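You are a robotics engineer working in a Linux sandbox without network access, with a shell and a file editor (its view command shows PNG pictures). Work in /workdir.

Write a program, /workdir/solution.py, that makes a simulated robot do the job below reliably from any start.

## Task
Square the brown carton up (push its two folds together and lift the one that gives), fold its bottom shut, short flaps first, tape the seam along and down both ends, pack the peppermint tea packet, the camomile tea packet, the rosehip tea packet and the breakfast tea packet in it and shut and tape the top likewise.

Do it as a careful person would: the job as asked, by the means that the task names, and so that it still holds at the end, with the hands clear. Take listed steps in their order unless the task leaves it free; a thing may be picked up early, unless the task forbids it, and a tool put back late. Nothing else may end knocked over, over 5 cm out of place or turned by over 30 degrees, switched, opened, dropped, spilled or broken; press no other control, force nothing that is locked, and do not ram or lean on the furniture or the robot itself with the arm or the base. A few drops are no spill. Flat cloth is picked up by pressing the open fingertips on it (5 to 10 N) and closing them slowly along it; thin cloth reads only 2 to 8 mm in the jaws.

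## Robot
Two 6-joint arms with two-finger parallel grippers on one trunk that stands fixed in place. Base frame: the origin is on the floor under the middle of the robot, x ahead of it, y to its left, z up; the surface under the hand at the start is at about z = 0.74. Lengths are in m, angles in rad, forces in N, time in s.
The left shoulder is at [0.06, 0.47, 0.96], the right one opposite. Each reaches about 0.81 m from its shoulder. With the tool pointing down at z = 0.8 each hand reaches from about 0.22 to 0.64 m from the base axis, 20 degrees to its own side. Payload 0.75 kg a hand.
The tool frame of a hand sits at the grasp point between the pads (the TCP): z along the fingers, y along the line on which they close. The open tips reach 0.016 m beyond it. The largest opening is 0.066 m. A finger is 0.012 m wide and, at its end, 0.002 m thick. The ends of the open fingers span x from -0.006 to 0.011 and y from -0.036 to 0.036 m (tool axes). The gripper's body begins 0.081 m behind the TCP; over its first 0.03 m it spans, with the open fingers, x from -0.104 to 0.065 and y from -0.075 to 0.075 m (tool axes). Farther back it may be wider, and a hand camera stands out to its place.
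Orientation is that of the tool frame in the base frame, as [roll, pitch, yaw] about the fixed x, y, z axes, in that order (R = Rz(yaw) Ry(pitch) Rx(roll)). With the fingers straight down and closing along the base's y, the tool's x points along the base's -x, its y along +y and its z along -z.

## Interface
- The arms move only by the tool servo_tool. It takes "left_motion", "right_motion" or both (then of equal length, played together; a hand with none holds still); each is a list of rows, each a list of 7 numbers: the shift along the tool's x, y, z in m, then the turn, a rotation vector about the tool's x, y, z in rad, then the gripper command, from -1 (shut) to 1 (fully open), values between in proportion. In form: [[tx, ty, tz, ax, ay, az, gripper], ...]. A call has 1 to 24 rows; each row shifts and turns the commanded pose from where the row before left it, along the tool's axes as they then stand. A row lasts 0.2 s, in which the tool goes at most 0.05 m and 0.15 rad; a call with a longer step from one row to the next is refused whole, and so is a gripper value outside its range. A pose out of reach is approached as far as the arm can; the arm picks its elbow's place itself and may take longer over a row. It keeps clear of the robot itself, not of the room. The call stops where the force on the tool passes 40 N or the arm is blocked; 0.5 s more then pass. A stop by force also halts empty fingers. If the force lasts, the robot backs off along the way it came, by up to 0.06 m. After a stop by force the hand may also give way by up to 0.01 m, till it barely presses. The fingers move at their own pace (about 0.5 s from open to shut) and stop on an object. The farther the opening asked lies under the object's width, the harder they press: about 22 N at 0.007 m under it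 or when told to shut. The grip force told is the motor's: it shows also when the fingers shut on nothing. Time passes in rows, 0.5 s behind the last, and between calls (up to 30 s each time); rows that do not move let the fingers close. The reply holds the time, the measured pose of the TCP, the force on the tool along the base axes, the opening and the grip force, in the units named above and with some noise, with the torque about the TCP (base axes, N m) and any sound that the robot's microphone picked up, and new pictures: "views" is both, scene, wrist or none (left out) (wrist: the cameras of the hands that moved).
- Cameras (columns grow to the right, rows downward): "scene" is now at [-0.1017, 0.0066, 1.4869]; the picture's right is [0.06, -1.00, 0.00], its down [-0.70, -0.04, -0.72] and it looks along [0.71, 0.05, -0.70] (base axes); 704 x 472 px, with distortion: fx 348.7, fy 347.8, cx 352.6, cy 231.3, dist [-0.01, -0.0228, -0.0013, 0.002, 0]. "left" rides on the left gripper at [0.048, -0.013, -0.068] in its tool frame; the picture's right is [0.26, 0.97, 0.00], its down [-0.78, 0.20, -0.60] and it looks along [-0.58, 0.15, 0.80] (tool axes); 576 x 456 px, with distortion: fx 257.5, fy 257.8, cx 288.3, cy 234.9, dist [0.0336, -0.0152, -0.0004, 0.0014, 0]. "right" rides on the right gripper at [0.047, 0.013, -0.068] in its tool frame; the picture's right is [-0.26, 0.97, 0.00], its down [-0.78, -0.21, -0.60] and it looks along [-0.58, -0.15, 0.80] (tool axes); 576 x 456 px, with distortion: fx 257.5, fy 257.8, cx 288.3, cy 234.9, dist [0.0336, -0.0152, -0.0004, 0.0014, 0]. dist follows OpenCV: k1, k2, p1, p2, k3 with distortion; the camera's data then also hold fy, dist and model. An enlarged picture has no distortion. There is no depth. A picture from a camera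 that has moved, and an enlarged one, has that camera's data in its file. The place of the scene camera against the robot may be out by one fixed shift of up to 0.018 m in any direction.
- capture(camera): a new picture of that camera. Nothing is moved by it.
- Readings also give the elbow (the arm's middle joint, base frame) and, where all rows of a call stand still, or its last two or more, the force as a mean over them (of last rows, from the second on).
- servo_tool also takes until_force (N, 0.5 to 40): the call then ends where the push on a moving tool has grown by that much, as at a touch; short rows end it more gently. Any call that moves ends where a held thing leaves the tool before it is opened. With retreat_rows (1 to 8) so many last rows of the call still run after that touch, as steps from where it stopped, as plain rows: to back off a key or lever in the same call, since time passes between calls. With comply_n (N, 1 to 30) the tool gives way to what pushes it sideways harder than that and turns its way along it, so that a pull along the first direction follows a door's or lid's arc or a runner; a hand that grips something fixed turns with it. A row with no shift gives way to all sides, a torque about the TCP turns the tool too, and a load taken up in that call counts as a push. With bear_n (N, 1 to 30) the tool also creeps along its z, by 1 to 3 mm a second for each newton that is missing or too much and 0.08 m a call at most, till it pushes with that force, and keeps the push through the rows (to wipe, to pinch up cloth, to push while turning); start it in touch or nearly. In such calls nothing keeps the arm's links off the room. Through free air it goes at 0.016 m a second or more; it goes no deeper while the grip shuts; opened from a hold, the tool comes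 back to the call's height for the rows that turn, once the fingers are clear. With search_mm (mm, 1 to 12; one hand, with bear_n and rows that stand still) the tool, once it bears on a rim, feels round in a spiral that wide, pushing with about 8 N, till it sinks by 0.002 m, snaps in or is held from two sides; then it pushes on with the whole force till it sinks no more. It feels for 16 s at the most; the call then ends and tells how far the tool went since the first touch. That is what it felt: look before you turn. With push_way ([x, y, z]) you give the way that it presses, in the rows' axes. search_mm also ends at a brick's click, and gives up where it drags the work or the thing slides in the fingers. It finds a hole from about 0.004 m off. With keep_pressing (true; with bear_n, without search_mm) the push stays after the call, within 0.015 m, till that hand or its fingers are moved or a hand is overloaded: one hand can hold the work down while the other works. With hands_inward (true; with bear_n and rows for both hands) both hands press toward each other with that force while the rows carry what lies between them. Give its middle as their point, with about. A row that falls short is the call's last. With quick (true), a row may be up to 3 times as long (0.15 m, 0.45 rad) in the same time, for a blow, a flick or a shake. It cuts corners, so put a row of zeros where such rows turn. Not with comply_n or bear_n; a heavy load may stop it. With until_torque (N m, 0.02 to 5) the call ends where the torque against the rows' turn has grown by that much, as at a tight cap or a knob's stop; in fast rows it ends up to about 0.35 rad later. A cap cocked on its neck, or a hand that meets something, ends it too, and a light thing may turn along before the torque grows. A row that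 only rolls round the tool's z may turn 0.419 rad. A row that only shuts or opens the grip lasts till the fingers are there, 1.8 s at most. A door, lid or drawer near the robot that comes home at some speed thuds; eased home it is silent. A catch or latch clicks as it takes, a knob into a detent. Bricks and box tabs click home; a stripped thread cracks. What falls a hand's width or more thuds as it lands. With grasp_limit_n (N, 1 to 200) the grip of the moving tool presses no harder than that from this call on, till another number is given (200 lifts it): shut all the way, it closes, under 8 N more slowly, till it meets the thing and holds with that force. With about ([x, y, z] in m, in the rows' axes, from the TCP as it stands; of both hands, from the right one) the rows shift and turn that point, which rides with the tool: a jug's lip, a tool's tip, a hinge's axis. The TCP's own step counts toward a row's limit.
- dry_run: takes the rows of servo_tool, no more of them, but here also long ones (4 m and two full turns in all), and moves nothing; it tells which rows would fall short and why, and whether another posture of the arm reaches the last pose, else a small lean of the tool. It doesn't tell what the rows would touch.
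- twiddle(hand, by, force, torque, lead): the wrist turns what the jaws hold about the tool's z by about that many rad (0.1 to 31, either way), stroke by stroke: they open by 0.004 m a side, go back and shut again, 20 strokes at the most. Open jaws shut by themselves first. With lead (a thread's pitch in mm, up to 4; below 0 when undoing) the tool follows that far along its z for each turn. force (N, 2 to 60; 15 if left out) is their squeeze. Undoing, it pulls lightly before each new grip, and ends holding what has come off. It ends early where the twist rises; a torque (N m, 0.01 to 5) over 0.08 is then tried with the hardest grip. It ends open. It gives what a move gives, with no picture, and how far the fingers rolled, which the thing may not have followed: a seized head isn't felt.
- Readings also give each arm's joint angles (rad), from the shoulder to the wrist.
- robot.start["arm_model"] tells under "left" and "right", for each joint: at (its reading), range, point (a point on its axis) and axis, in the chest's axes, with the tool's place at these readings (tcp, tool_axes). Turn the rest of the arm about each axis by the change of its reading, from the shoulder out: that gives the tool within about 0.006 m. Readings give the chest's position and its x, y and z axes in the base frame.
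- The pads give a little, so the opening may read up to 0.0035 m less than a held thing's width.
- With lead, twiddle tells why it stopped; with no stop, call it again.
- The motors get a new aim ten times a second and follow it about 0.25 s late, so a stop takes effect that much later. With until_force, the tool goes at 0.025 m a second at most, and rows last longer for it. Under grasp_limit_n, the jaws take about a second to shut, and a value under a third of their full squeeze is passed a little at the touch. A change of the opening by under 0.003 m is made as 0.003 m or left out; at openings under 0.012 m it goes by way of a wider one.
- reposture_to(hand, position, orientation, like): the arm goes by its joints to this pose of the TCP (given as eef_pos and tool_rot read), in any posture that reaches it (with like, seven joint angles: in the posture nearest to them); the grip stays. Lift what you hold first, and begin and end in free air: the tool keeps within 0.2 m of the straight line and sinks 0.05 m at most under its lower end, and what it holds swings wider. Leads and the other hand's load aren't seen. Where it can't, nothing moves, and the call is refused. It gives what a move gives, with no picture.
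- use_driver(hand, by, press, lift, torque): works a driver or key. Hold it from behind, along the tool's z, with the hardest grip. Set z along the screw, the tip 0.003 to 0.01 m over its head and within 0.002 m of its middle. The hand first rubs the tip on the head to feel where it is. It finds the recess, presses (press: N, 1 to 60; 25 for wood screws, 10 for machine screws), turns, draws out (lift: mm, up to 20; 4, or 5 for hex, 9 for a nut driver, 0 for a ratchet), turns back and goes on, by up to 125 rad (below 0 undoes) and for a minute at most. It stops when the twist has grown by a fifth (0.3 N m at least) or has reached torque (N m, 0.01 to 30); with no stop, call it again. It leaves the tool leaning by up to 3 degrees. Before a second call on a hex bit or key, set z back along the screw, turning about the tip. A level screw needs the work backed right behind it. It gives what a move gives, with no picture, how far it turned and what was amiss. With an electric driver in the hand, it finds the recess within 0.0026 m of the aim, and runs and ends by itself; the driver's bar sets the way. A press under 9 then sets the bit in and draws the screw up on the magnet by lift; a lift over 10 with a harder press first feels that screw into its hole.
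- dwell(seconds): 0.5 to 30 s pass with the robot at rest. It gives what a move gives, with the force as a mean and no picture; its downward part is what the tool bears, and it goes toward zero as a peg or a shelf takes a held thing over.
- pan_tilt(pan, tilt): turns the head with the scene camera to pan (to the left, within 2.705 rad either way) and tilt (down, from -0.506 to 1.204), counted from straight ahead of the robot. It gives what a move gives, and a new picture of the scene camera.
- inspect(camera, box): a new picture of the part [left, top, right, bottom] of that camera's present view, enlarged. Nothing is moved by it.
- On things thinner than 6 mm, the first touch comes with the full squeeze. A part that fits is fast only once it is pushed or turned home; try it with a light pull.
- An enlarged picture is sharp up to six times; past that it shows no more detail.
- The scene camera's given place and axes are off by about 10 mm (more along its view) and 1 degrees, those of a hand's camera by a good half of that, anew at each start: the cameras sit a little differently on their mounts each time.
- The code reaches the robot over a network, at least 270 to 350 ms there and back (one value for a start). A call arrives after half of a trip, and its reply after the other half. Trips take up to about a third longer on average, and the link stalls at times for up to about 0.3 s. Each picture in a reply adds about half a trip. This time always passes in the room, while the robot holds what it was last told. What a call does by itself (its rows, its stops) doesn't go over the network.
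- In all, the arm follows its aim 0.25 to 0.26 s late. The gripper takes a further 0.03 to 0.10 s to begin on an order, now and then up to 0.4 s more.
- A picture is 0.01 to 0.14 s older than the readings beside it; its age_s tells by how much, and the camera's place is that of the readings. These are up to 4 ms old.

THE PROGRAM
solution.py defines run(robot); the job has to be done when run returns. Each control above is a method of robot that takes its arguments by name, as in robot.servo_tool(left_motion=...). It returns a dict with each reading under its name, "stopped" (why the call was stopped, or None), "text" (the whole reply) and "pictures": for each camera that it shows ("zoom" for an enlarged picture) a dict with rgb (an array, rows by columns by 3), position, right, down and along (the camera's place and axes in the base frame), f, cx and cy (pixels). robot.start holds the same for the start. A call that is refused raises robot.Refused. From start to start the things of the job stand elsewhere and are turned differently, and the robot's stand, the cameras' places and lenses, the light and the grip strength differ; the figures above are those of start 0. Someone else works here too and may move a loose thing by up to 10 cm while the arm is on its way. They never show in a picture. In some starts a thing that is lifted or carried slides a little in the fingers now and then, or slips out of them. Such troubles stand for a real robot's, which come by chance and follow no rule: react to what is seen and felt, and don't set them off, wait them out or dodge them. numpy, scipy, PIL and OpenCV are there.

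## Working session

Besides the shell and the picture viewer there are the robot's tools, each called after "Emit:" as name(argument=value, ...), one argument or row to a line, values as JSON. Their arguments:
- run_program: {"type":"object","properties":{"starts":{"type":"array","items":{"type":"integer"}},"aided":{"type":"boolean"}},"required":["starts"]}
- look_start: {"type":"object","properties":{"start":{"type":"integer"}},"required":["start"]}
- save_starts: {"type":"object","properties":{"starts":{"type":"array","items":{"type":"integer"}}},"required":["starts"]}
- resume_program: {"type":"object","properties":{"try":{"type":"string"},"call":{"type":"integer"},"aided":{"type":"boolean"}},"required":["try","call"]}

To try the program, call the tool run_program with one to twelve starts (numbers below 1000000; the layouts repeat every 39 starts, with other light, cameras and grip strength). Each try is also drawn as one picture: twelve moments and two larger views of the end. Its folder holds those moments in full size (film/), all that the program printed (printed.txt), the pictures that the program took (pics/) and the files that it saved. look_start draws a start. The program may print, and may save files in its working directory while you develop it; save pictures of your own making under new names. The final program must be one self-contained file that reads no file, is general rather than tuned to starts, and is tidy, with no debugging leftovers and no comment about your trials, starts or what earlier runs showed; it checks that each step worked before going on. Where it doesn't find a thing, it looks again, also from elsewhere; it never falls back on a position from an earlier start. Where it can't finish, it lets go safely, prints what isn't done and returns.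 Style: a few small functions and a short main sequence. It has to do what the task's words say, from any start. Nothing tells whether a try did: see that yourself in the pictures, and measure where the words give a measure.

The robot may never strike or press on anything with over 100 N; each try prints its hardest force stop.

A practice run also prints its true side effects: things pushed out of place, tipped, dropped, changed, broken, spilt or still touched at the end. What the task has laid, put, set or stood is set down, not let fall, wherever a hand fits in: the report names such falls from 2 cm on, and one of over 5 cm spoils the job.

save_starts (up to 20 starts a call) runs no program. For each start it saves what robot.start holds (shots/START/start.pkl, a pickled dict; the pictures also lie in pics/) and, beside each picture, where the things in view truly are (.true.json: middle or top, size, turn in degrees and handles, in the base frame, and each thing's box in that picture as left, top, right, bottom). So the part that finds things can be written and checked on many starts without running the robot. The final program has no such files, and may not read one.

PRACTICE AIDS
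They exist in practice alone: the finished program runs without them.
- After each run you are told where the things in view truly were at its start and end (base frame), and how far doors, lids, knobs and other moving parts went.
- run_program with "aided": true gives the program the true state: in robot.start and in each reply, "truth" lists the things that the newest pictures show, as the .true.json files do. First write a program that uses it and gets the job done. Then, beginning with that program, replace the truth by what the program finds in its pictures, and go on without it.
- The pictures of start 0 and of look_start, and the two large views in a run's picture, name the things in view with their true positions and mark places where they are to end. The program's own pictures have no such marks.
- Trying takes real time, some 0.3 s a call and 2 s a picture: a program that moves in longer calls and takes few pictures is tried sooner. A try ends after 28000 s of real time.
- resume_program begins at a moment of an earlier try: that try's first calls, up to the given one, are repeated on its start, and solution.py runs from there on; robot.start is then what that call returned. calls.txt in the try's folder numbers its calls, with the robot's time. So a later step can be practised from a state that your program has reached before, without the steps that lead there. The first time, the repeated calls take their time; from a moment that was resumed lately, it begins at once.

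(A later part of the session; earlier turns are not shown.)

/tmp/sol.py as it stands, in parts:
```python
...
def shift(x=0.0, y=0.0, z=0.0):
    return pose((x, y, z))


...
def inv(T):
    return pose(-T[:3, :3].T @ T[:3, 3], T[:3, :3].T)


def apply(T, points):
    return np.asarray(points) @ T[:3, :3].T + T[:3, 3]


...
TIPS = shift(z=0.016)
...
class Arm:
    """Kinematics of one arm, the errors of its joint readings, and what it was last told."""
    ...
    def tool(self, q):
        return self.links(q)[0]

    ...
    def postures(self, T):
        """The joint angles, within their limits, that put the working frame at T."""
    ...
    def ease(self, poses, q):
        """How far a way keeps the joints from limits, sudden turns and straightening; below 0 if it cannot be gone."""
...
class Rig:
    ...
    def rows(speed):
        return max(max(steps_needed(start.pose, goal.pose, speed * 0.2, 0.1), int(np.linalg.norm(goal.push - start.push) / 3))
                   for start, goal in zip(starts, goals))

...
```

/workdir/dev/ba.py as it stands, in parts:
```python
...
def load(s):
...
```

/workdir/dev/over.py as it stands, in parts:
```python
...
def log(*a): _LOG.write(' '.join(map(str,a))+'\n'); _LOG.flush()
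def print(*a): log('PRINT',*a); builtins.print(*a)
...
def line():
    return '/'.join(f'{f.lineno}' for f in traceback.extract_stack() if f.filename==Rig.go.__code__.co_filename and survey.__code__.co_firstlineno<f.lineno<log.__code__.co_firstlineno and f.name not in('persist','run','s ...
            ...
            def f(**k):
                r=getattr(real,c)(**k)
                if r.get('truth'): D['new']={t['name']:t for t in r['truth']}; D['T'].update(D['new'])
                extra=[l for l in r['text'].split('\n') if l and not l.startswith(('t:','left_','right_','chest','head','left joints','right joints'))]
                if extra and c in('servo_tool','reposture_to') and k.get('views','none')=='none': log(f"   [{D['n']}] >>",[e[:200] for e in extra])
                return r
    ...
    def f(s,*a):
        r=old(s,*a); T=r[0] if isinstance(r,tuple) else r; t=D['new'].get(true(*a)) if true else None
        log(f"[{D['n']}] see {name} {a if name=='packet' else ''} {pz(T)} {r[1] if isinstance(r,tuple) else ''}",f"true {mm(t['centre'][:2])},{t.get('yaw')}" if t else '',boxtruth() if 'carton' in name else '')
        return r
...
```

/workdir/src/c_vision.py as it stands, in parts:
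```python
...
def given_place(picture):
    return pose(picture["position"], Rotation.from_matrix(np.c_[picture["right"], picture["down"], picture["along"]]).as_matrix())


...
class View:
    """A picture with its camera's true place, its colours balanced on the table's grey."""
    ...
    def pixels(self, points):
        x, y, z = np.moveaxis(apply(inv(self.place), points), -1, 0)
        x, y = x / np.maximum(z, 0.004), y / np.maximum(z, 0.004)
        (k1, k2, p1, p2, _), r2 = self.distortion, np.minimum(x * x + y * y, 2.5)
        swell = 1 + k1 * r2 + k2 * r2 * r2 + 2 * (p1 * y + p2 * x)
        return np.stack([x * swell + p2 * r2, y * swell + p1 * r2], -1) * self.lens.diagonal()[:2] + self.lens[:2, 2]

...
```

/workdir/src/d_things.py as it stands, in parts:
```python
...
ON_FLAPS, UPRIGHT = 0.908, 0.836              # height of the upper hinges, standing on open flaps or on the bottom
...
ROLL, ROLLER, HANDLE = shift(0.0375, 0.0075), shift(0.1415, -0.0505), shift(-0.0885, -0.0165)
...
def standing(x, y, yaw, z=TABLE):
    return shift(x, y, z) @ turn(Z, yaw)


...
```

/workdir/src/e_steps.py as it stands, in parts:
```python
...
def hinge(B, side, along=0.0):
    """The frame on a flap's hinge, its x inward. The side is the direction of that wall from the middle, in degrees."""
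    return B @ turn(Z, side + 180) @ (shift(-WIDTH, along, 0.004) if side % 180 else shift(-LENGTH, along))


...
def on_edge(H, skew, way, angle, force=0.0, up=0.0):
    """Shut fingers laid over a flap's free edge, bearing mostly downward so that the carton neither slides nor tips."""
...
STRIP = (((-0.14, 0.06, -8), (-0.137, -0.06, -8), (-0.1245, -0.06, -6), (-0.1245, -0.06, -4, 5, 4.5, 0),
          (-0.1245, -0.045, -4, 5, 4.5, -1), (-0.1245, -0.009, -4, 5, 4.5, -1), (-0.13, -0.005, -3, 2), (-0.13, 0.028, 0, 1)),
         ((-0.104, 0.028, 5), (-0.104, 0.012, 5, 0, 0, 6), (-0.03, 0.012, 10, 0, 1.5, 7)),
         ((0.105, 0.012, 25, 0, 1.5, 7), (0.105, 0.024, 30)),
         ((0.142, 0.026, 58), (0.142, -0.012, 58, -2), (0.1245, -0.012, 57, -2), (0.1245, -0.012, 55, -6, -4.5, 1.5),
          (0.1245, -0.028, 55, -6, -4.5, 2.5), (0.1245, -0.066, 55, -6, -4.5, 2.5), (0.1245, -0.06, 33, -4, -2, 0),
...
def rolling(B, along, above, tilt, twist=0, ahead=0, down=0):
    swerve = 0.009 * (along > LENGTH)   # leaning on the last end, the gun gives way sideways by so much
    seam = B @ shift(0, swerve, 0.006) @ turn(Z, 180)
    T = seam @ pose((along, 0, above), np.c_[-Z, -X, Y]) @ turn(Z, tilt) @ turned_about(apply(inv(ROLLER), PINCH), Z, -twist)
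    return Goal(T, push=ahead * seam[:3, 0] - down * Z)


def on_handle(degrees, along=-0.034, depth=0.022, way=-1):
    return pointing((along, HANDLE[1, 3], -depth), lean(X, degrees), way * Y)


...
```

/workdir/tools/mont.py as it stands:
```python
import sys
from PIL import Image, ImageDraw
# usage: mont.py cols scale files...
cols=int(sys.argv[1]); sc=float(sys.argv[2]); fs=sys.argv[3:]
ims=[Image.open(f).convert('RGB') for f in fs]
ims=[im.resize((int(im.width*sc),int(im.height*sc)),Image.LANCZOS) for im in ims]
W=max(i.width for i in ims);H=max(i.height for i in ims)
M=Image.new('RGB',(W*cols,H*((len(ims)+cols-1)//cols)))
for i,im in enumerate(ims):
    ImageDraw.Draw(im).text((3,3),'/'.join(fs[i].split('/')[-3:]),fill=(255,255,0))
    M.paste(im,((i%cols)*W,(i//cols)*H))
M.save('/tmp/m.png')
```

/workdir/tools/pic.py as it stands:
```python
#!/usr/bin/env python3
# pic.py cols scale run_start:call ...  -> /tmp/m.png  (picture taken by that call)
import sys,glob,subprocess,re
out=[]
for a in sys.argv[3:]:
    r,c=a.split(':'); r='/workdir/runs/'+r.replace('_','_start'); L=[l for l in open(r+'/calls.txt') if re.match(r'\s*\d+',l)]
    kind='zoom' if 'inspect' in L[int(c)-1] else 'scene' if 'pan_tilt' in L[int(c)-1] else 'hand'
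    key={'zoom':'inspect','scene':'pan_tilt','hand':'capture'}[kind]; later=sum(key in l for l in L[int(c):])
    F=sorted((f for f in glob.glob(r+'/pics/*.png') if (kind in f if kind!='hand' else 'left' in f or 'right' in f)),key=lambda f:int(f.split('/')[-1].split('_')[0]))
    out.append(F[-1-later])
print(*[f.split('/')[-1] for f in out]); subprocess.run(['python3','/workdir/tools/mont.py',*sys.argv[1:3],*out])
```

```bash
cd /workdir && grep -n 'held gun' runs/070_start3/log.txt | cut -c1-60; tools/pic.py 2 1 070_3:$(grep -m1 'held gun' runs/070_start3/log.txt | grep -oP '^\[\K\d+') 070_3:207; grep -A40 '=== 8' runs/070_start26/log.txt | cut -c1-200 | head -40; grep -A14 'tape diffs' runs/070_start12/log.txt | cut -c1-200
```

```text
68:[145] held gun -0,-0,7 [ 0. -4.  0.] ('true c', '-1,3,-3'
103:[207] held gun -1,0,5 [ 0.  -1.1 -0. ] ('true c', '-1,3,
139:[264] held gun -3,-0,5 [ 0.  -1.2  0. ] ('true c', '-1,3
175:[321] held gun -3,0,4 [-0.  -0.7 -0. ] ('true c', '-1,3,
175_zoom.png 242_zoom.png
=== 8 seal (0.908,) call 159 t=379.4
[160] see carton  428,-116,-37 (0, 0, 0, 0)  box 472,-59,864,143.0,t90 bw93 lb34
[164] L1143/1121 r:419,-155,903 e=4,-5,1 w=66 F=3,-1,5 l:375,-77,910 e=1,-1,2 w=0 F=0,-2,4 | box 475,-61,864,143.0,t90 bw93 lb97 lw87 rb93 rw87
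[165] L1143/1123 r:407,-145,898 e=1,-1,0 w=66 F=5,4,2 | box 474,-61,864,143.0,t90 bw93 lb99 lw87 rb95 rw87
[166] L1143/1124 l:289,-14,1039 e=-0,-1,-4 w=0 F=2,-6,-0 
[169] L1145 l:358,-84,930 e=-0,-2,1 w=0 F=-1,5,5 | box 474,-61,864,143.0,t90 bw93 fb77 lb98 lw87 rb94 rw87
[171] L1146 l:379,-43,914 e=4,1,-1 w=0 F=1,1,13 | box 474,-62,864,143.0,t90 bw93 fb90 lb98 lw87 rb94 rw87
[172] L1148 r:365,-200,1047 e=0,0,-1 w=66 F=5,5,2 | box 473,-62,864,143.0,t90 bw93 fb90 lb90 lw87 rb90 rw87
[177] L1149 r:480,-131,914 e=1,0,-0 w=0 F=-2,-2,11 | box 474,-62,864,143.0,t90 bb88 bw93 fb90 lb90 lw87 rb90 rw87
[178] L1151 l:355,-84,915 e=-2,-0,1 w=0 F=-1,4,14 | box 474,-61,864,143.0,t90 bb90 bw93 fb90 lb90 lw87 rb90 rw87
[179] L1152 r:426,-202,1002 e=-0,-1,-1 w=0 F=4,2,-1 | box 473,-63,864,143.0,t90 bb90 bt2 bw93 fb89 lb90 lw87 rb90 rw87
[183] see carton  428,-121,-35 (90, 90, 90, 90)  box 473,-63,864,143.0,t90 bb90 bt2 bw93 fb89 lb90 lw87 rb90 rw87
[184] see gun  529,-455,14  true 524,-461,13.0 
[188] L1244/1214/895/887 r:500,-480,773 e=-0,-0,0 w=44 F=-5,1,2 | bb90 bt2 bw93 fb89 lb90 lw87
[190] L1244/1214/895/887 r:500,-481,748 e=0,-2,1 w=44 F=-4,-0,3 
[193] L1244/1214/895/889 r:502,-481,748 e=2,-2,1 w=22 F=-4,-2,3 
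[194] L1244/1214/897 r:500,-479,834 e=0,1,-3 w=22 F=4,-0,-7 
TROUBLE at [1523, 1394, 1246, 322, 26]
PRINT seal: the work is out of an arm's reach
[195] L1371/1359 r:499,-481,883 e=-1,-1,-4 w=22 F=1,-0,-7 
[197] L1371/1362 r:499,-481,825 e=-1,-1,-2 w=22 F=0,-1,-0 
[198] L1371/1362 r:499,-480,816 e=-1,-1,-1 w=22 F=1,-0,-1 
[199] L1371/1362 r:497,-481,804 e=-2,-1,-3 w=22 F=1,-0,-1 
[200] L1371/1362 r:499,-481,795 e=-1,-2,-2 w=22 F=-4,2,-2 
[201] L1371/1362 r:500,-481,786 e=-0,-1,-1 w=22 F=-4,0,-0 
[202] L1371/1362 r:499,-480,776 e=-1,-0,-1 w=22 F=-3,-1,-0 
[203] L1371/1362 r:499,-480,766 e=-1,-0,-1 w=22 F=-4,-1,-1 
[204] L1371/1362 r:498,-480,756 e=-2,-0,-1 w=22 F=-2,-0,1 
[205] L1371/1362 r:502,-480,749 e=2,0,2 w=22 F=-4,0,4 
[207] L1375 r:502,-481,747 e=2,-2,0 w=40 F=-2,-1,2 
[208] L1376 r:421,-498,840 e=0,1,-0 w=40 F=3,-1,-4 
[209] L1375 l:354,-86,917 e=-3,-2,3 w=0 F=-1,5,5 | bb89 bt2 bw93 fb87 lb90 lw87
[210] L1376 l:371,11,985 e=3,-1,-2 w=0 F=4,-6,-2 | bb53 bw92 fb53 ft2 lb89 lw88
[215] see carton  423,-84,-45 (88, 45, 88, 45)  box 477,-35,864,134.0,t90 
[217] L1145 l:360,-38,927 e=1,3,-2 w=0 F=1,1,5 | box 477,-36,864,134.0,t90 bb52 bw92 fb81 lb89 lw88 rb89 rw88
[219] L1146 l:383,-3,915 e=2,3,0 w=0 F=2,2,12 | box 477,-38,864,134.0,t90 bb52 bw92 fb90 lb90 lw88 rb90 rw88
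[223] L1149 r:469,-102,919 e=3,-0,5 w=0 F=-6,-5,18 | box 481,-34,864,135.0,t90 bb85 bw93 fb90 ft4 lb90 lw87 rb90 rw87
[224] L1151 l:355,-41,916 e=-2,1,2 w=0 F=-0,4,14 | box 482,-33,864,135.0,t90 bb90 bw93 fb90 ft5 lb90 lw87 rb90 rw87
[225] L1152 r:430,-181,1001 e=0,1,-2 w=0 F=4,3,-2 | box 480,-35,864,135.0,t90 bb90 bt-2 bw93 fb88 ft3 lb90 lw87 rb90 rw87
[229] see carton  424,-86,-43 (90, 90, 90, 90)  box 479,-35,864,135.0,t90 bb90 bw93 fb88 ft2 lb90 lw87 rb90 rw87
tape diffs 0.6 1.8 1.8 1.8
TROUBLE at [1523, 1395, 1270, 26]
PRINT seal: the seam or its near end lacks tape
[206] see carton  432,-122,-35 (90, 90, 90, 90)  box 483,-61,864,144.0,t90 bb90 bw93
[208] L1141 l:357,-93,914 e=-4,-1,0 w=0 F=-1,4,13 | box 482,-62,864,144.0,t90 bb90 bt3 bw93 fb90 lb90 lw87 rb90 rw87
[209] see carton  432,-123,-36 (90, 90, 90, 90)  box 482,-62,864,144.0,t90 bb90 bt3 bw93 fb90 lb90 lw87 rb90 rw87
[210] see gun  554,-456,11  true 560,-458,10.0 
[214] L1244/1214/895/887 r:524,-479,772 e=0,-1,-0 w=43 F=-4,-1,3 | bb90 bt3 bw92 fb90 lb90 lw88
[215] confirm tap 4 0 85
[216] L1244/1214/895/887 r:524,-479,747 e=-0,-0,0 w=43 F=-4,-1,2 
[217] confirm tap 4 0 81
[219] L1244/1214/895/889 r:525,-479,747 e=1,-0,0 w=22 F=-3,-1,3 
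[220] L1244/1214/897 r:523,-477,835 e=-1,1,-2 w=22 F=5,-0,-8 
TROUBLE at [1523, 1394, 1246, 322, 26]
PRINT seal: the work is out of an arm's reach
```

View /tmp/m.png

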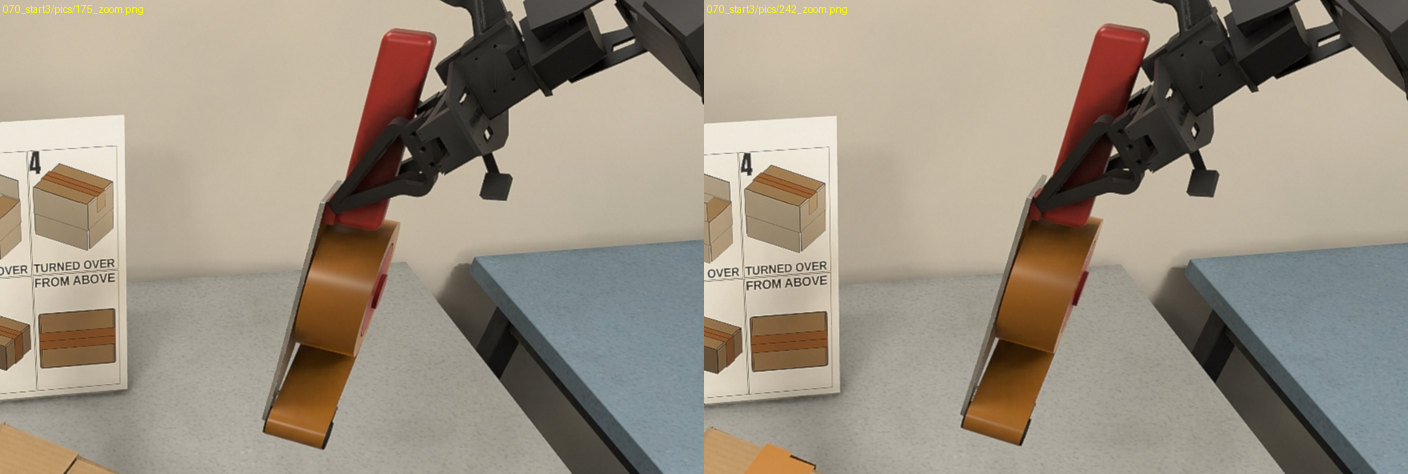

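```bash
cd /workdir && ls runs/070_start3/film; grep -E 'L1141|L1151|L1255' runs/070_start3/log.txt | cut -c1-70; cat > /tmp/r2.py <<'E'
import glob,pickle
exec(''.join(open(f).read() for f in sorted(glob.glob('/workdir/src/*.py'))))
np.set_printoptions(precision=2,suppress=True,linewidth=200)
def arms(run,k):
    st=next(s for s in (pickle.load(open(f,'rb')) for f in glob.glob(f'/workdir/runs/{run}/st*.pkl')) if s['k']==k)
    A=Arm('left',1),Arm('right',-1)
    for a,d in zip(A,st['arms']): a.__dict__.update(d)
    return A,st['bench']
if __name__=='__main__':
  for run,B in (('070_start26',standing(.428,-.121,-35,ON_FLAPS)),('070_start12',standing(.432,-.123,-36,ON_FLAPS))):
    (l,r),b=arms(run,8); r.frame=TIPS@inv(on_handle(49,-0.038,0.019))@ROLLER
    G=[rolling(B,*row).pose for rows in STRIP for row in rows]; G=[shift(-0.03,-0.15,-0.04)@G[0]]+G
    print(run,np.degrees(r.offsets),b['station'][:2,3], b['table'][:,0,0].min())
    print([ (i,q[0].round(2)) if (q:=r.postures(T)) else (i,None) for i,T in enumerate(G) if not r.postures(T) or r.ease([T],r.postures(T)[0])<.12])
  (l,r),b=arms('070_start3',8); B=standing(.383,-.117,-37,ON_FLAPS); first=hinge(B,90,-.085)
  for o in product((30,42),(-1,1)):
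    P=[on_edge(first,*o,89,up=u).pose for u in (.07,0)]; print(o,[round(l.ease(P,q),2) for q in l.postures(P[0])])
E
python3 /tmp/r2.py
```

```text
00_0s.png
01_41s.png
02_82s.png
03_102s.png
04_138s.png
05_198s.png
06_251s.png
07_357s.png
08_450s.png
09_623s.png
10_732s.png
11_830s.png
[127] L1151 l:315,-82,913 e=-0,1,-1 w=0 F=-1,4,14 | box 434,-57,864,14
[160] L1255 l:397,-52,918 e=-1,2,0 w=0 F=-2,3,15 | box 433,-59,864,142
[192] L1141 l:310,-84,914 e=-3,0,-0 w=0 F=-0,3,12 | box 432,-57,864,14
[222] L1255 l:398,-51,917 e=1,2,-0 w=0 F=-2,3,15 | box 429,-56,864,144
[249] L1141 l:306,-81,914 e=-4,2,0 w=0 F=-1,2,13 | box 428,-49,864,145
[279] L1255 l:392,-47,918 e=-2,1,0 w=0 F=-4,4,17 | box 425,-46,864,147
[306] L1141 l:306,-81,913 e=-4,1,-1 w=0 F=-0,3,13 | box 427,-46,864,14
[336] L1255 l:389,-45,917 e=-3,1,-0 w=0 F=-2,6,16 | box 423,-43,864,14
070_start26 [ 1.15 -0.18 -0.15 -2.19 -1.88  1.16] [ 0.43 -0.12] 0.35254264
[(1, None)]
070_start12 [ 0.49 -0.17 -0.02 -1.36  1.36 -1.18] [ 0.43 -0.12] 0.35269347
[(1, array([ 0.24,  0.67,  0.37,  0.53,  1.57, -0.5 ]))]
(30, -1) [np.float64(0.46)]
(30, 1) [np.float64(0.46)]
(42, -1) [np.float64(0.31)]
(42, 1) [np.float64(0.31)]
```

View /workdir/runs/070_start3/film.png

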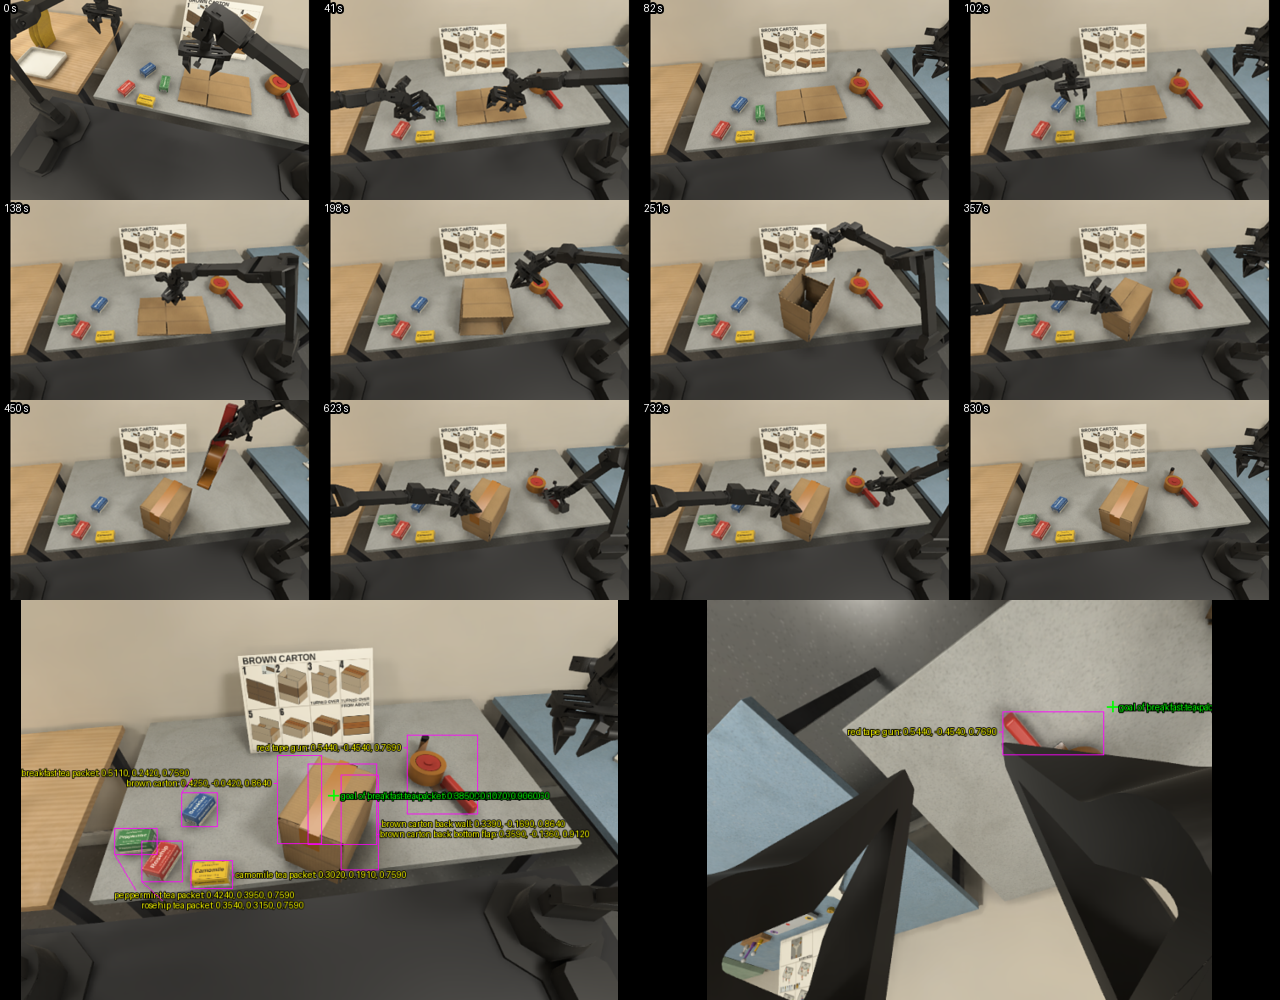

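```bash
cd /workdir && for s in 1 10 29; do echo "## $s"; sed -n '/=== 11/,/=== 15/p' runs/070_start$s/log.txt | grep -E '===|L13[0-9][0-9]/13(2[89]|3[0-9]) |PRINT|inside|see carton|>>|/897 ' | cut -c1-130 | sed 's/ bb90.*//' | head -48; done
```

```text
## 1
=== 11 pack ('peppermint tea',) call 241 t=598.5
[242] see carton  380,-5,0 (0, 0, 0, 0)  box 376,71,790,0.0,t90 
PRINT pack: the peppermint tea has been moved
[256] see carton  380,-6,0 (0, 0, 0, 0)  box 376,71,790,0.0,t90 
[258] inside peppermint tea False g0.0 y0.0 r0.0 b0.0
[274] L1347/1324/916/897 l:247,292,816 e=-1,-1,0 w=48 F=1,1,-3 
[288] L1347/1327/897 l:318,237,821 e=-1,-1,-2 w=45 F=-0,0,-4 | box 376,71,790,0.0,t90
[292] L1347/1333 l:405,-40,852 e=-2,1,2 w=45 F=1,1,2 | box 376,71,790,0.0,t90
[293] L1347/1335 l:405,-39,802 e=-2,2,2 w=45 F=0,-1,2 | box 376,71,790,0.0,t90
[296] L1347/1336 l:379,-16,977 e=-1,-1,1 w=57 F=-6,10,-4 | box 376,71,790,0.0,t90
[297] inside peppermint tea True g16.3 y0.8 r0.0 b0.0
=== 12 pack ('camomile tea',) call 298 t=699.0
[299] see carton  381,-6,0 (0, 0, 0, 0)  box 376,71,790,0.0,t90 
[311] L1347/1327/897 l:259,176,822 e=-3,-1,-1 w=46 F=-0,-0,-4 | box 376,71,790,0.0,t90
[315] L1347/1333 l:347,-40,852 e=-0,1,2 w=46 F=1,-2,1 | box 376,71,790,0.0,t90
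[316] L1347/1335 l:348,-40,801 e=0,0,1 w=46 F=-0,1,3 | box 376,71,790,0.0,t90
[319] L1347/1336 l:381,-14,979 e=0,1,3 w=57 F=-5,10,-4 | box 376,71,790,0.0,t90
[320] inside camomile tea True g5.3 y14.0 r0.0 b0.0
=== 13 pack ('rosehip tea',) call 321 t=741.0
[322] see carton  381,-6,0 (0, 0, 0, 0)  box 376,71,790,0.0,t90 
[333] L1347/1327/897 l:392,264,821 e=-2,-2,-2 w=46 F=1,-0,-3 | box 376,71,790,0.0,t90
[337] L1347/1333 l:404,-42,850 e=-1,-2,-0 w=46 F=-0,-1,2 | box 376,71,790,0.0,t90
[338] L1347/1335 l:403,-48,822 e=-1,-7,22 w=46 F=-1,2,16 | box 379,65,790,1.0,t90
PRINT pack: the left hand is not where it was sent
[345] see carton  382,-2,-2 (0, 0, 0, 0)  box 382,74,790,-3.0,t90 
[347] inside rosehip tea True g3.3 y11.5 r7.9 b0.0
=== 14 pack ('breakfast tea',) call 348 t=791.9
[349] see carton  382,-2,-2 (0, 0, 0, 0)  box 382,74,790,-3.0,t90 
[359] L1347/1327/897 l:524,157,819 e=0,3,-4 w=46 F=1,-0,-3 | box 382,74,790,-3.0,t90
[363] L1347/1333 l:402,-39,863 e=-1,-1,13 w=46 F=-1,0,10 | box 382,74,790,-3.0,t90
PRINT pack: the left hand is not where it was sent
[379] see carton  382,-2,-2 (0, 0, 0, 0)  box 383,74,790,-3.0,t90 
[381] inside breakfast tea False g3.3 y11.5 r7.8 b0.0
[392] L1347/1327/897 l:517,147,818 e=-2,-2,-5 w=46 F=0,0,-4 | box 383,74,790,-3.0,t90
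[396] L1347/1333 l:404,-40,862 e=2,-2,12 w=46 F=-1,1,10 | box 383,74,790,-3.0,t90
PRINT pack: the left hand is not where it was sent
[412] see carton  379,-2,-0 (0, 0, 0, 0)  box 376,74,790,0.0,t90 
[414] inside breakfast tea False g3.5 y11.8 r7.9 b0.0
[425] L1347/1327/897 l:517,143,819 e=0,-2,-4 w=46 F=-1,1,-3 | box 376,74,790,0.0,t90
[429] L1347/1333 l:405,-40,865 e=4,-3,15 w=46 F=0,0,10 | box 376,74,790,0.0,t90
PRINT pack: the left hand is not where it was sent
[445] see carton  376,-3,1 (0, 0, 0, 0)  box 372,72,790,1.0,t90 
[447] inside breakfast tea False g4.1 y12.3 r7.8 b0.0
[458] L1347/1324/916/897 l:494,130,811 e=-2,0,-3 w=49 F=0,0,-4 
[473] L1347/1327/897 l:255,208,822 e=-2,-0,-1 w=46 F=-1,0,-4 | box 372,72,790,1.0,t90
[477] L1347/1333 l:400,-40,864 e=2,-2,14 w=46 F=0,2,10 | box 372,72,790,1.0,t90
PRINT pack: the left hand is not where it was sent
   [481] >> ['stops so far: 1, the hardest at 51 N', 'stopped in row 3 (left hand): the force on the tool passed its limit at 51 N
## 10
=== 11 pack ('peppermint tea',) call 221 t=570.7
[222] see carton  384,-2,-0 (0, 0, 0, 0)  box 383,71,790,-1.0,t90 
[237] L1347/1327/897 l:315,216,822 e=-2,-1,-1 w=46 F=0,-1,-3 
[241] L1347/1333 l:406,-39,854 e=-3,-2,4 w=46 F=2,-1,1 
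[242] L1347/1335 l:406,-39,803 e=-3,-2,3 w=46 F=2,-2,2 
[245] L1347/1336 l:383,-12,978 e=-0,0,2 w=57 F=-6,10,-3 
[246] inside peppermint tea True g14.0 y0.6 r0.0 b0.0
=== 12 pack ('camomile tea',) call 247 t=617.1
[248] see carton  384,-2,-0 (0, 0, 0, 0)  box 383,71,790,-1.0,t90 
[262] L1347/1327/897 l:445,287,820 e=-1,-3,-3 w=45 F=-0,-1,-4 | box 383,71,790,-1.0,t90
[266] L1347/1333 l:346,-39,850 e=-4,-2,-0 w=45 F=-0,-1,2 | box 383,71,790,-1.0,t90
[267] L1347/1335 l:347,-39,802 e=-3,-2,2 w=45 F=1,-1,2 | box 383,71,790,-1.0,t90
[270] L1347/1336 l:384,-11,977 e=-0,1,1 w=57 F=-6,10,-4 | box 383,71,790,-1.0,t90
[271] inside camomile tea True g5.6 y19.4 r0.0 b0.0
=== 13 pack ('rosehip tea',) call 272 t=663.1
[273] see carton  384,-2,-0 (0, 0, 0, 0)  box 383,71,790,-1.0,t90 
[285] L1347/1327/897 l:583,301,822 e=-1,-1,-1 w=46 F=1,-1,-3 | box 383,71,790,-1.0,t90
[289] L1347/1333 l:404,-40,852 e=-3,-3,2 w=46 F=0,-0,2 | box 383,71,790,-1.0,t90
[290] L1347/1335 l:404,-40,802 e=-4,-3,2 w=46 F=0,-2,2 | box 383,71,790,-1.0,t90
[293] L1347/1336 l:383,-13,979 e=-0,-1,3 w=57 F=-4,6,-2 | box 373,72,790,0.0,t90
[294] inside rosehip tea True g6.4 y16.5 r18.2 b0.0
=== 14 pack ('breakfast tea',) call 295 t=711.0
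[296] see carton  372,-1,1 (0, 0, 0, 0)  box 373,72,790,0.0,t90 
[306] L1347/1327/897 l:552,173,818 e=-2,-0,-5 w=46 F=-0,0,-3 | box 373,72,790,0.0,t90
[311] L1347/1333 l:392,-36,851 e=-3,-0,1 w=46 F=1,-0,2 
[312] L1347/1335 l:395,-42,813 e=1,-6,13 w=46 F=1,-3,8 | box 373,72,790,0.0,t90
PRINT pack: the left hand is not where it was sent
[319] see carton  372,3,-1 (0, 0, 0, 0)  box 375,76,790,-1.0,t90 
[321] inside breakfast tea True g4.2 y16.2 r18.7 b8.5
=== 15 bend_short_flap (0.836, 0) call 322 t=769.7
## 29
=== 11 pack ('peppermint tea',) call 417 t=978.6
[418] see carton  381,-3,-1 (0, 0, 0, 0)  box 381,74,791,-1.0,t90 
[431] L1347/1327/897 l:423,328,820 e=-1,-1,-3 w=46 F=-1,-0,-4 
[435] L1347/1333 l:404,-41,852 e=-3,-3,2 w=46 F=0,-1,2 | box 381,74,791,-1.0,t90
[436] L1347/1335 l:405,-42,804 e=-2,-3,4 w=46 F=-0,-1,2 | box 381,74,791,-1.0,t90
[439] L1347/1336 l:380,-12,979 e=-1,1,3 w=57 F=-6,11,-4 | box 381,74,791,-1.0,t90
[440] inside peppermint tea True g15.1 y0.8 r0.0 b0.0
=== 12 pack ('camomile tea',) call 441 t=1020.0
[442] see carton  381,-3,-1 (0, 0, 0, 0)  box 381,74,791,-1.0,t90 
[454] L1347/1327/897 l:312,287,824 e=-1,-0,1 w=46 F=1,1,-4 | box 381,74,791,-1.0,t90
[458] L1347/1333 l:347,-40,854 e=-0,-2,4 w=46 F=2,-1,3 | box 381,74,791,-1.0,t90
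[459] L1347/1335 l:348,-40,804 e=0,-2,4 w=46 F=1,-1,2 | box 381,74,791,-1.0,t90
[462] L1347/1336 l:382,-12,978 e=1,1,2 w=57 F=-7,11,-4 | box 368,74,791,0.0,t90
[463] inside camomile tea True g7.8 y20.1 r0.0 b0.0
=== 13 pack ('rosehip tea',) call 464 t=1063.6
[465] see carton  369,-3,0 (0, 0, 0, 0)  box 368,74,791,0.0,t90 
[476] L1347/1327/897 l:257,196,822 e=-1,1,-1 w=46 F=-0,0,-5 | box 368,74,791,0.0,t90
[480] L1347/1333 l:392,-39,855 e=-1,-1,5 w=46 F=-1,1,1 | box 368,74,791,0.0,t90
[481] L1347/1335 l:396,-43,812 e=2,-5,12 w=46 F=1,-3,5 | box 368,75,790,0.0,t90
PRINT pack: the left hand is not where it was sent
[488] see carton  369,-3,0 (0, 0, 0, 0)  box 368,74,791,1.0,t90 
[490] inside rosehip tea True g5.1 y14.9 r20.6 b0.0
=== 14 pack ('breakfast tea',) call 491 t=1115.1
[492] see carton  369,-3,0 (0, 0, 0, 0)  box 368,74,791,1.0,t90 
[503] L1347/1327/897 l:423,253,819 e=-2,0,-4 w=46 F=-0,0,-4 | box 368,74,791,1.0,t90
[507] L1347/1333 l:392,-40,857 e=1,-2,7 w=46 F=1,-1,6 | box 368,74,790,1.0,t90
[508] L1347/1335 l:395,-53,838 e=4,-15,38 w=46 F=0,0,20 | box 368,74,791,1.0,t91
PRINT pack: the left hand is not where it was sent
[515] see carton  369,-2,0 (0, 0, 0, 0)  box 368,75,791,0.0,t90 
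[517] inside breakfast tea True g4.9 y13.6 r2.9 b18.5
=== 15 bend_short_flap (0.836, 0) call 518 t=1169.5
```

```bash
cd /workdir && tools/pic.py 4 0.75 070_1:297 070_1:320 070_1:347 070_1:381 070_10:246 070_10:271 070_10:294 070_10:321 070_29:440 070_29:463 070_29:490 070_29:517; tail -22 runs/070_start1/log.txt | cut -c1-170 | sed 's/ bb90.*//'
```

```text
337_left.png 361_left.png 390_left.png 425_left.png 281_left.png 307_left.png 331_left.png 359_left.png 487_left.png 511_left.png 539_left.png 566_left.png
[467] L1347/1327/895/887 l:255,209,788 e=-2,1,-0 w=62 F=0,-1,2 | box 372,72,790,1.0,t90
[469] L1347/1327/895/887 l:254,210,762 e=-2,1,-1 w=62 F=0,-1,2 
[472] L1347/1327/895/889 l:254,209,761 e=-3,1,-2 w=46 F=1,-1,7 
[473] L1347/1327/897 l:255,208,822 e=-2,-0,-1 w=46 F=-1,0,-4 | box 372,72,790,1.0,t90
[474] L1347/1327 l:227,247,983 e=-0,-0,-2 w=46 F=-1,-0,-3 | box 372,72,790,1.0,t90
[477] L1347/1333 l:400,-40,864 e=2,-2,14 w=46 F=0,2,10 | box 372,72,790,1.0,t90
TROUBLE at [1523, 1347, 1333, 1461, 342, 26]
PRINT pack: the left hand is not where it was sent
[478] L1371/1359 l:398,-36,895 e=-1,2,-5 w=46 F=-1,0,-3 
[480] L1371/1362 l:260,207,820 e=3,-1,7 w=46 F=0,2,23 | box 328,271,790,-12.0,t90
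   [481] >> ['stops so far: 1, the hardest at 51 N', 'stopped in row 3 (left hand): the force on the tool passed its limit at 51 N (the readings are from after the stop);
[481] L1371/1362 l:264,206,821 e=0,0,0 w=46 F=-0,0,1 | box 328,271,790,-12.0,t90
   [482] >> ['stops so far: 1, the hardest at 51 N']
   [483] >> ['stops so far: 1, the hardest at 51 N']
[483] L1375 l:266,205,822 e=2,-1,1 w=63 F=2,-3,2 | box 323,274,790,-10.0,t90
   [484] >> ['stops so far: 1, the hardest at 51 N']
[484] L1376 l:266,205,954 e=3,-3,4 w=64 F=-1,0,-3 | box 323,274,790,-10.0,t90
   [485] >> ['stops so far: 1, the hardest at 51 N']
   [486] >> ['stops so far: 1, the hardest at 51 N']
   [487] >> ['stops so far: 1, the hardest at 51 N']
PRINT Not done: pack the tea; shut and tape the top; put the tape gun back (the left hand is not where it was sent).
END 487
```

View /tmp/m.png

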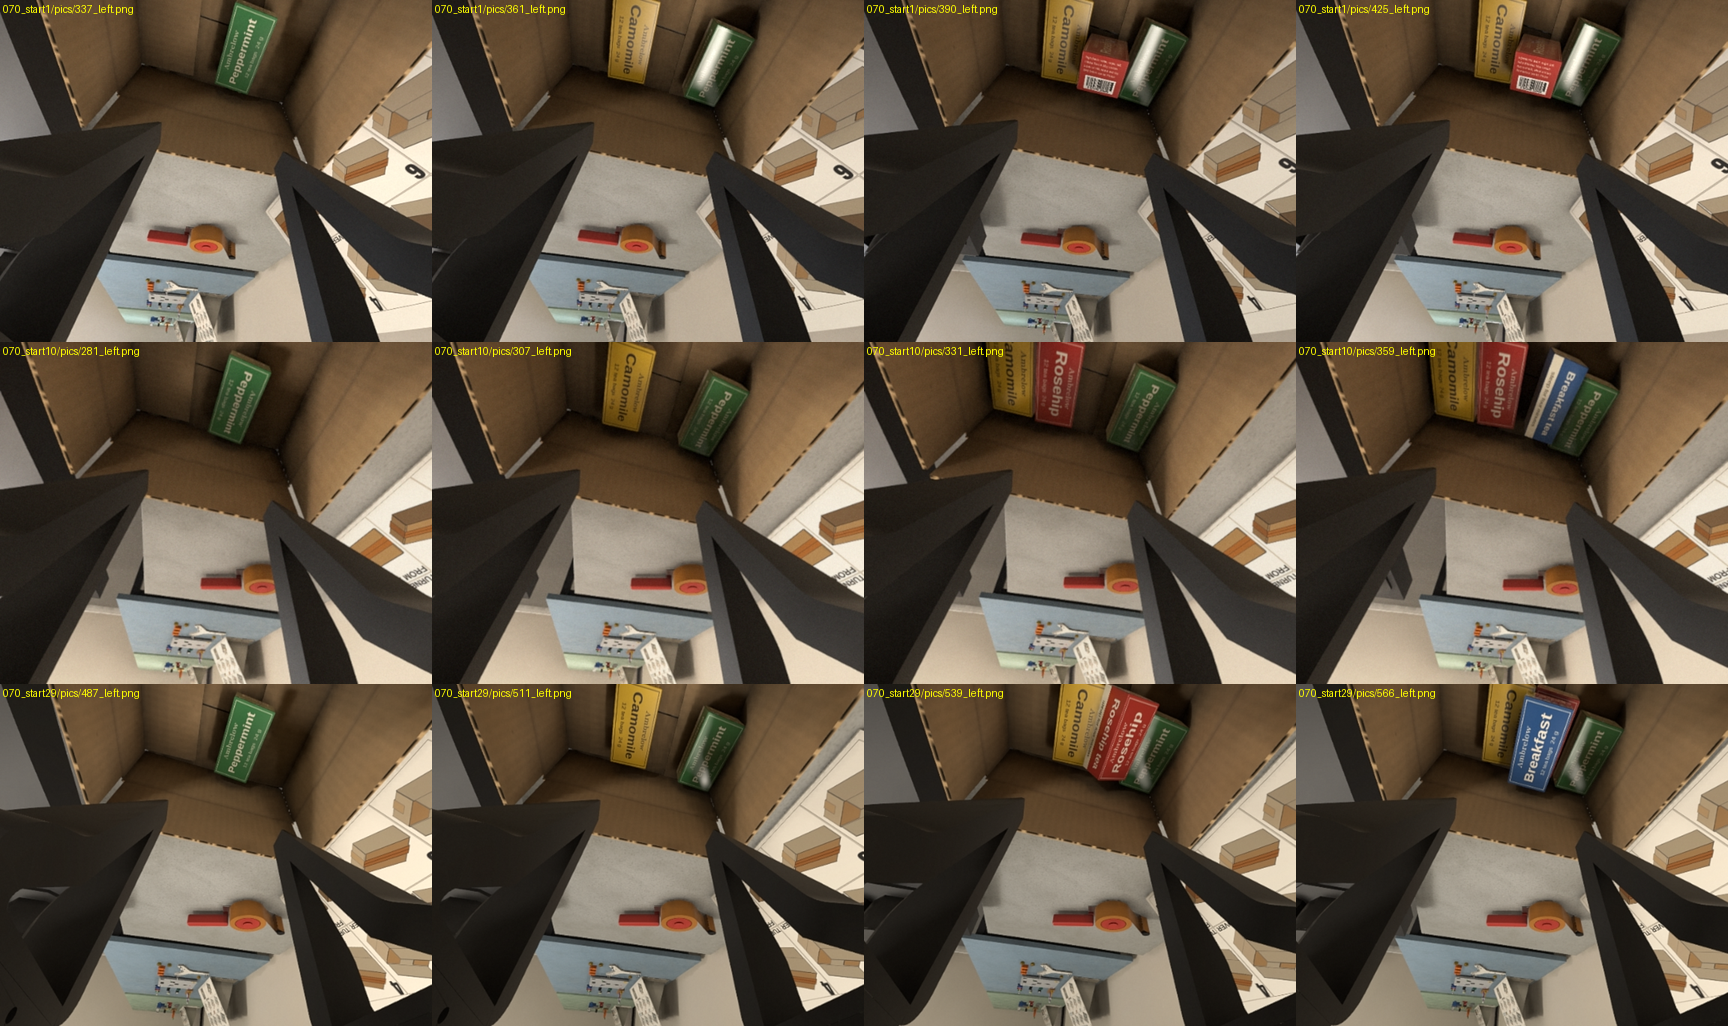

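```bash
cd /workdir && cat dev/off.py; ls runs/070_start1/pics | sed -n '330,336p'; cat runs/070_start1/pics/337_left.json | head -c 700; sed -n '296,299p' runs/070_start1/calls.txt | cut -c1-200
```

```text
import os,glob,re,json,pickle,sys
os.chdir('/workdir'); exec(''.join(open(f).read() for f in sorted(glob.glob('src/*.py'))))
np.set_printoptions(precision=2,suppress=True,linewidth=200)
def picfile(r,c):
    L=open(r+'/calls.txt').read().strip().split('\n'); assert 'inspect' in L[c-1],L[c-1]
    F=sorted(glob.glob(r+'/pics/*zoom.png'),key=lambda f:int(f.split('/')[-1].split('_')[0])); return F[-1-sum('inspect' in l for l in L[c:])]
_S={}
def state(r):
    if r not in _S: _S[r]=pickle.load(open(sorted(glob.glob(r+'/st*.pkl'),key=lambda f:int(re.findall(r'st(\d+)',f)[-1]))[-1],'rb'))['bench']
    return _S[r]
def zview(r,c):
    f=picfile(r,c); p=json.load(open(f[:-3]+'json')); p['rgb']=cv2.imread(f)[...,::-1]; b=state(r)
    return View(p,given_place(p)@b['correction'],b['greys']['scene'])
{"position": [0.3605, 0.0398, 1.0514], "right": [0.9575, 0.2881, 0.0075], "down": [0.1949, -0.6664, 0.7197], "along": [0.2123, -0.6876, -0.6943], "f": 257.5, "cx": 288.3, "cy": 234.9, "fy": 257.8, "dist": [0.0336, -0.0152, -0.0004, 0.0014, 0], "model": "radial", "age_s": 0.023}296 693.5 s servo_tool
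297 693.8 s capture
298 699.0 s servo_tool
299 699.4 s inspect
```

```bash
cd /workdir && cat >> dev/off.py <<'E'
def full(r): return pickle.load(open(sorted(glob.glob(r+'/st*.pkl'),key=lambda f:int(re.findall(r'st(\d+)',f)[-1]))[-1],'rb'))
def hview(r,c):
    L=open(r+'/calls.txt').read().strip().split('\n'); assert 'capture' in L[c-1]
    F=sorted(glob.glob(r+'/pics/*left.png')+glob.glob(r+'/pics/*right.png'),key=lambda f:int(f.split('/')[-1].split('_')[0])); f=F[-1-sum('capture' in l for l in L[c:])]
    p=json.load(open(f[:-3]+'json')); p['rgb']=cv2.imread(f)[...,::-1]; st=full(r); k=int('right' in f); a=Arm('x',1); a.__dict__.update(st['arms'][k]); n=Arm('x',a.side); n.frame=np.eye(4)
    q=max(n.postures(given_place(p)@inv(st['bench']['mounts'][k])),key=lambda q:q[4])
    return View(p,a.tool(q+a.offsets)@a.mount,st['bench']['greys'][a.name])
def insides(pat):
    for r in sorted(glob.glob(f'runs/{pat}')):
        for l in open(r+'/log.txt'):
            if m:=re.search(r'see carton +(-?\d+),(-?\d+),(-?\d+)',l): B=standing(int(m[1])/1e3,int(m[2])/1e3,int(m[3]),UPRIGHT)
            if m:=re.match(r'\[(\d+)\] inside (\w+) tea True',l): yield r,int(m[1]),m[2],B
E
cat > /tmp/g1.py <<'E'
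exec(open('/workdir/dev/off.py').read())
G=np.stack(np.broadcast_arrays(np.arange(-.12,.12,.001),np.arange(.08,-.08,-.001)[:,None],.784-UPRIGHT),-1); rows={}
for r,c,n,B in insides('070_*'):
    v=hview(r,c); im=np.clip(cv2.remap(v.rgb,v.pixels(apply(B,G)).astype(np.float32),None,1)*170,0,255).astype(np.uint8)
    for x in range(-100,101,20): cv2.line(im,(x+120,150),(x+120,160 if x else 100),(255,255,255))
    for x in (-110,110): cv2.line(im,(x+120,0),(x+120,160),(0,255,255))
    cv2.putText(im,r[14:],(12,14),0,.5,(255,255,0)); rows.setdefault(r,[]).append(im)
R=[np.hstack((v+[0*im]*4)[:4]) for v in rows.values()]; R+=[0*R[0]]*(len(R)%2)
cv2.imwrite('/tmp/m.png',np.hstack([np.vstack(R[::2]),np.vstack(R[1::2])])[...,::-1])
E
python3 /tmp/g1.py
```

```text
Traceback (most recent call last):
  File "/tmp/g1.py", line 4, in <module>
    v=hview(r,c); im=np.clip(cv2.remap(v.rgb,v.pixels(apply(B,G)).astype(np.float32),None,1)*170,0,255).astype(np.uint8)
  File "<string>", line 16, in hview
AssertionError
```

View /tmp/m.png

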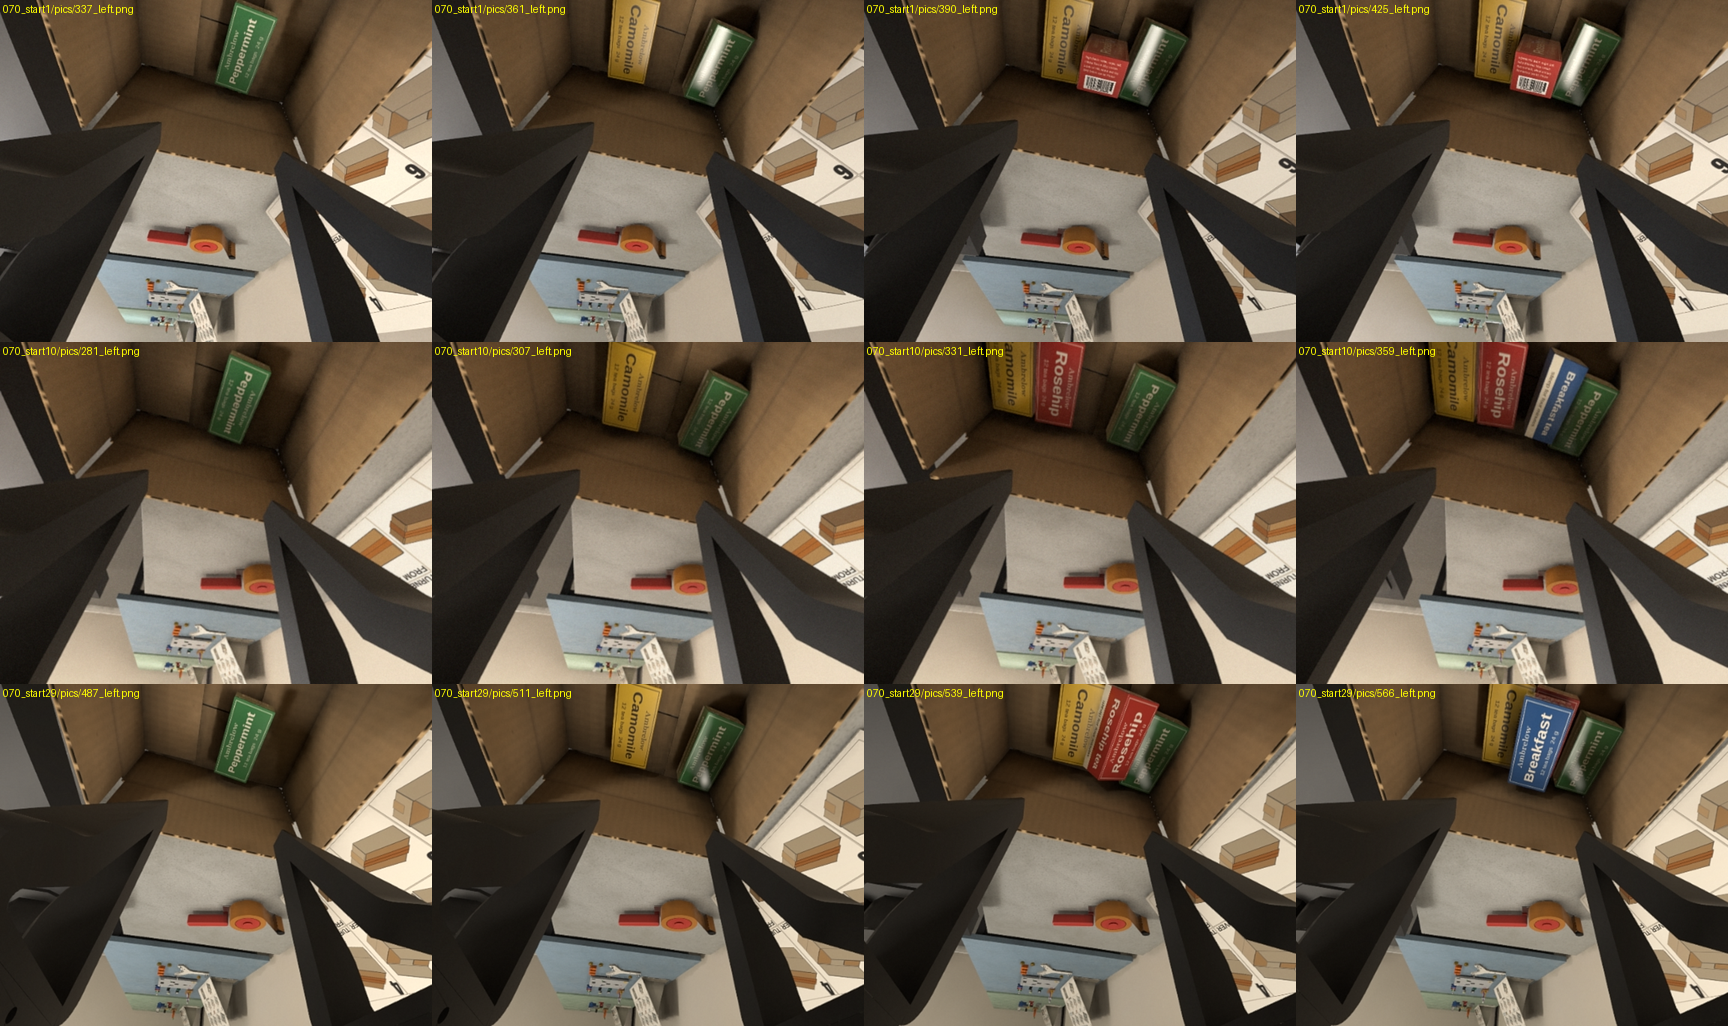

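```bash
cd /workdir && sed -i "s/; assert 'capture' in L\[c-1\]/; c=min((i+1 for i,l in enumerate(L) if 'capture' in l),key=lambda i:abs(i-c))/" dev/off.py && python3 /tmp/g1.py && cp /tmp/m.png /tmp/g1.png
```

```text
(no output)
```

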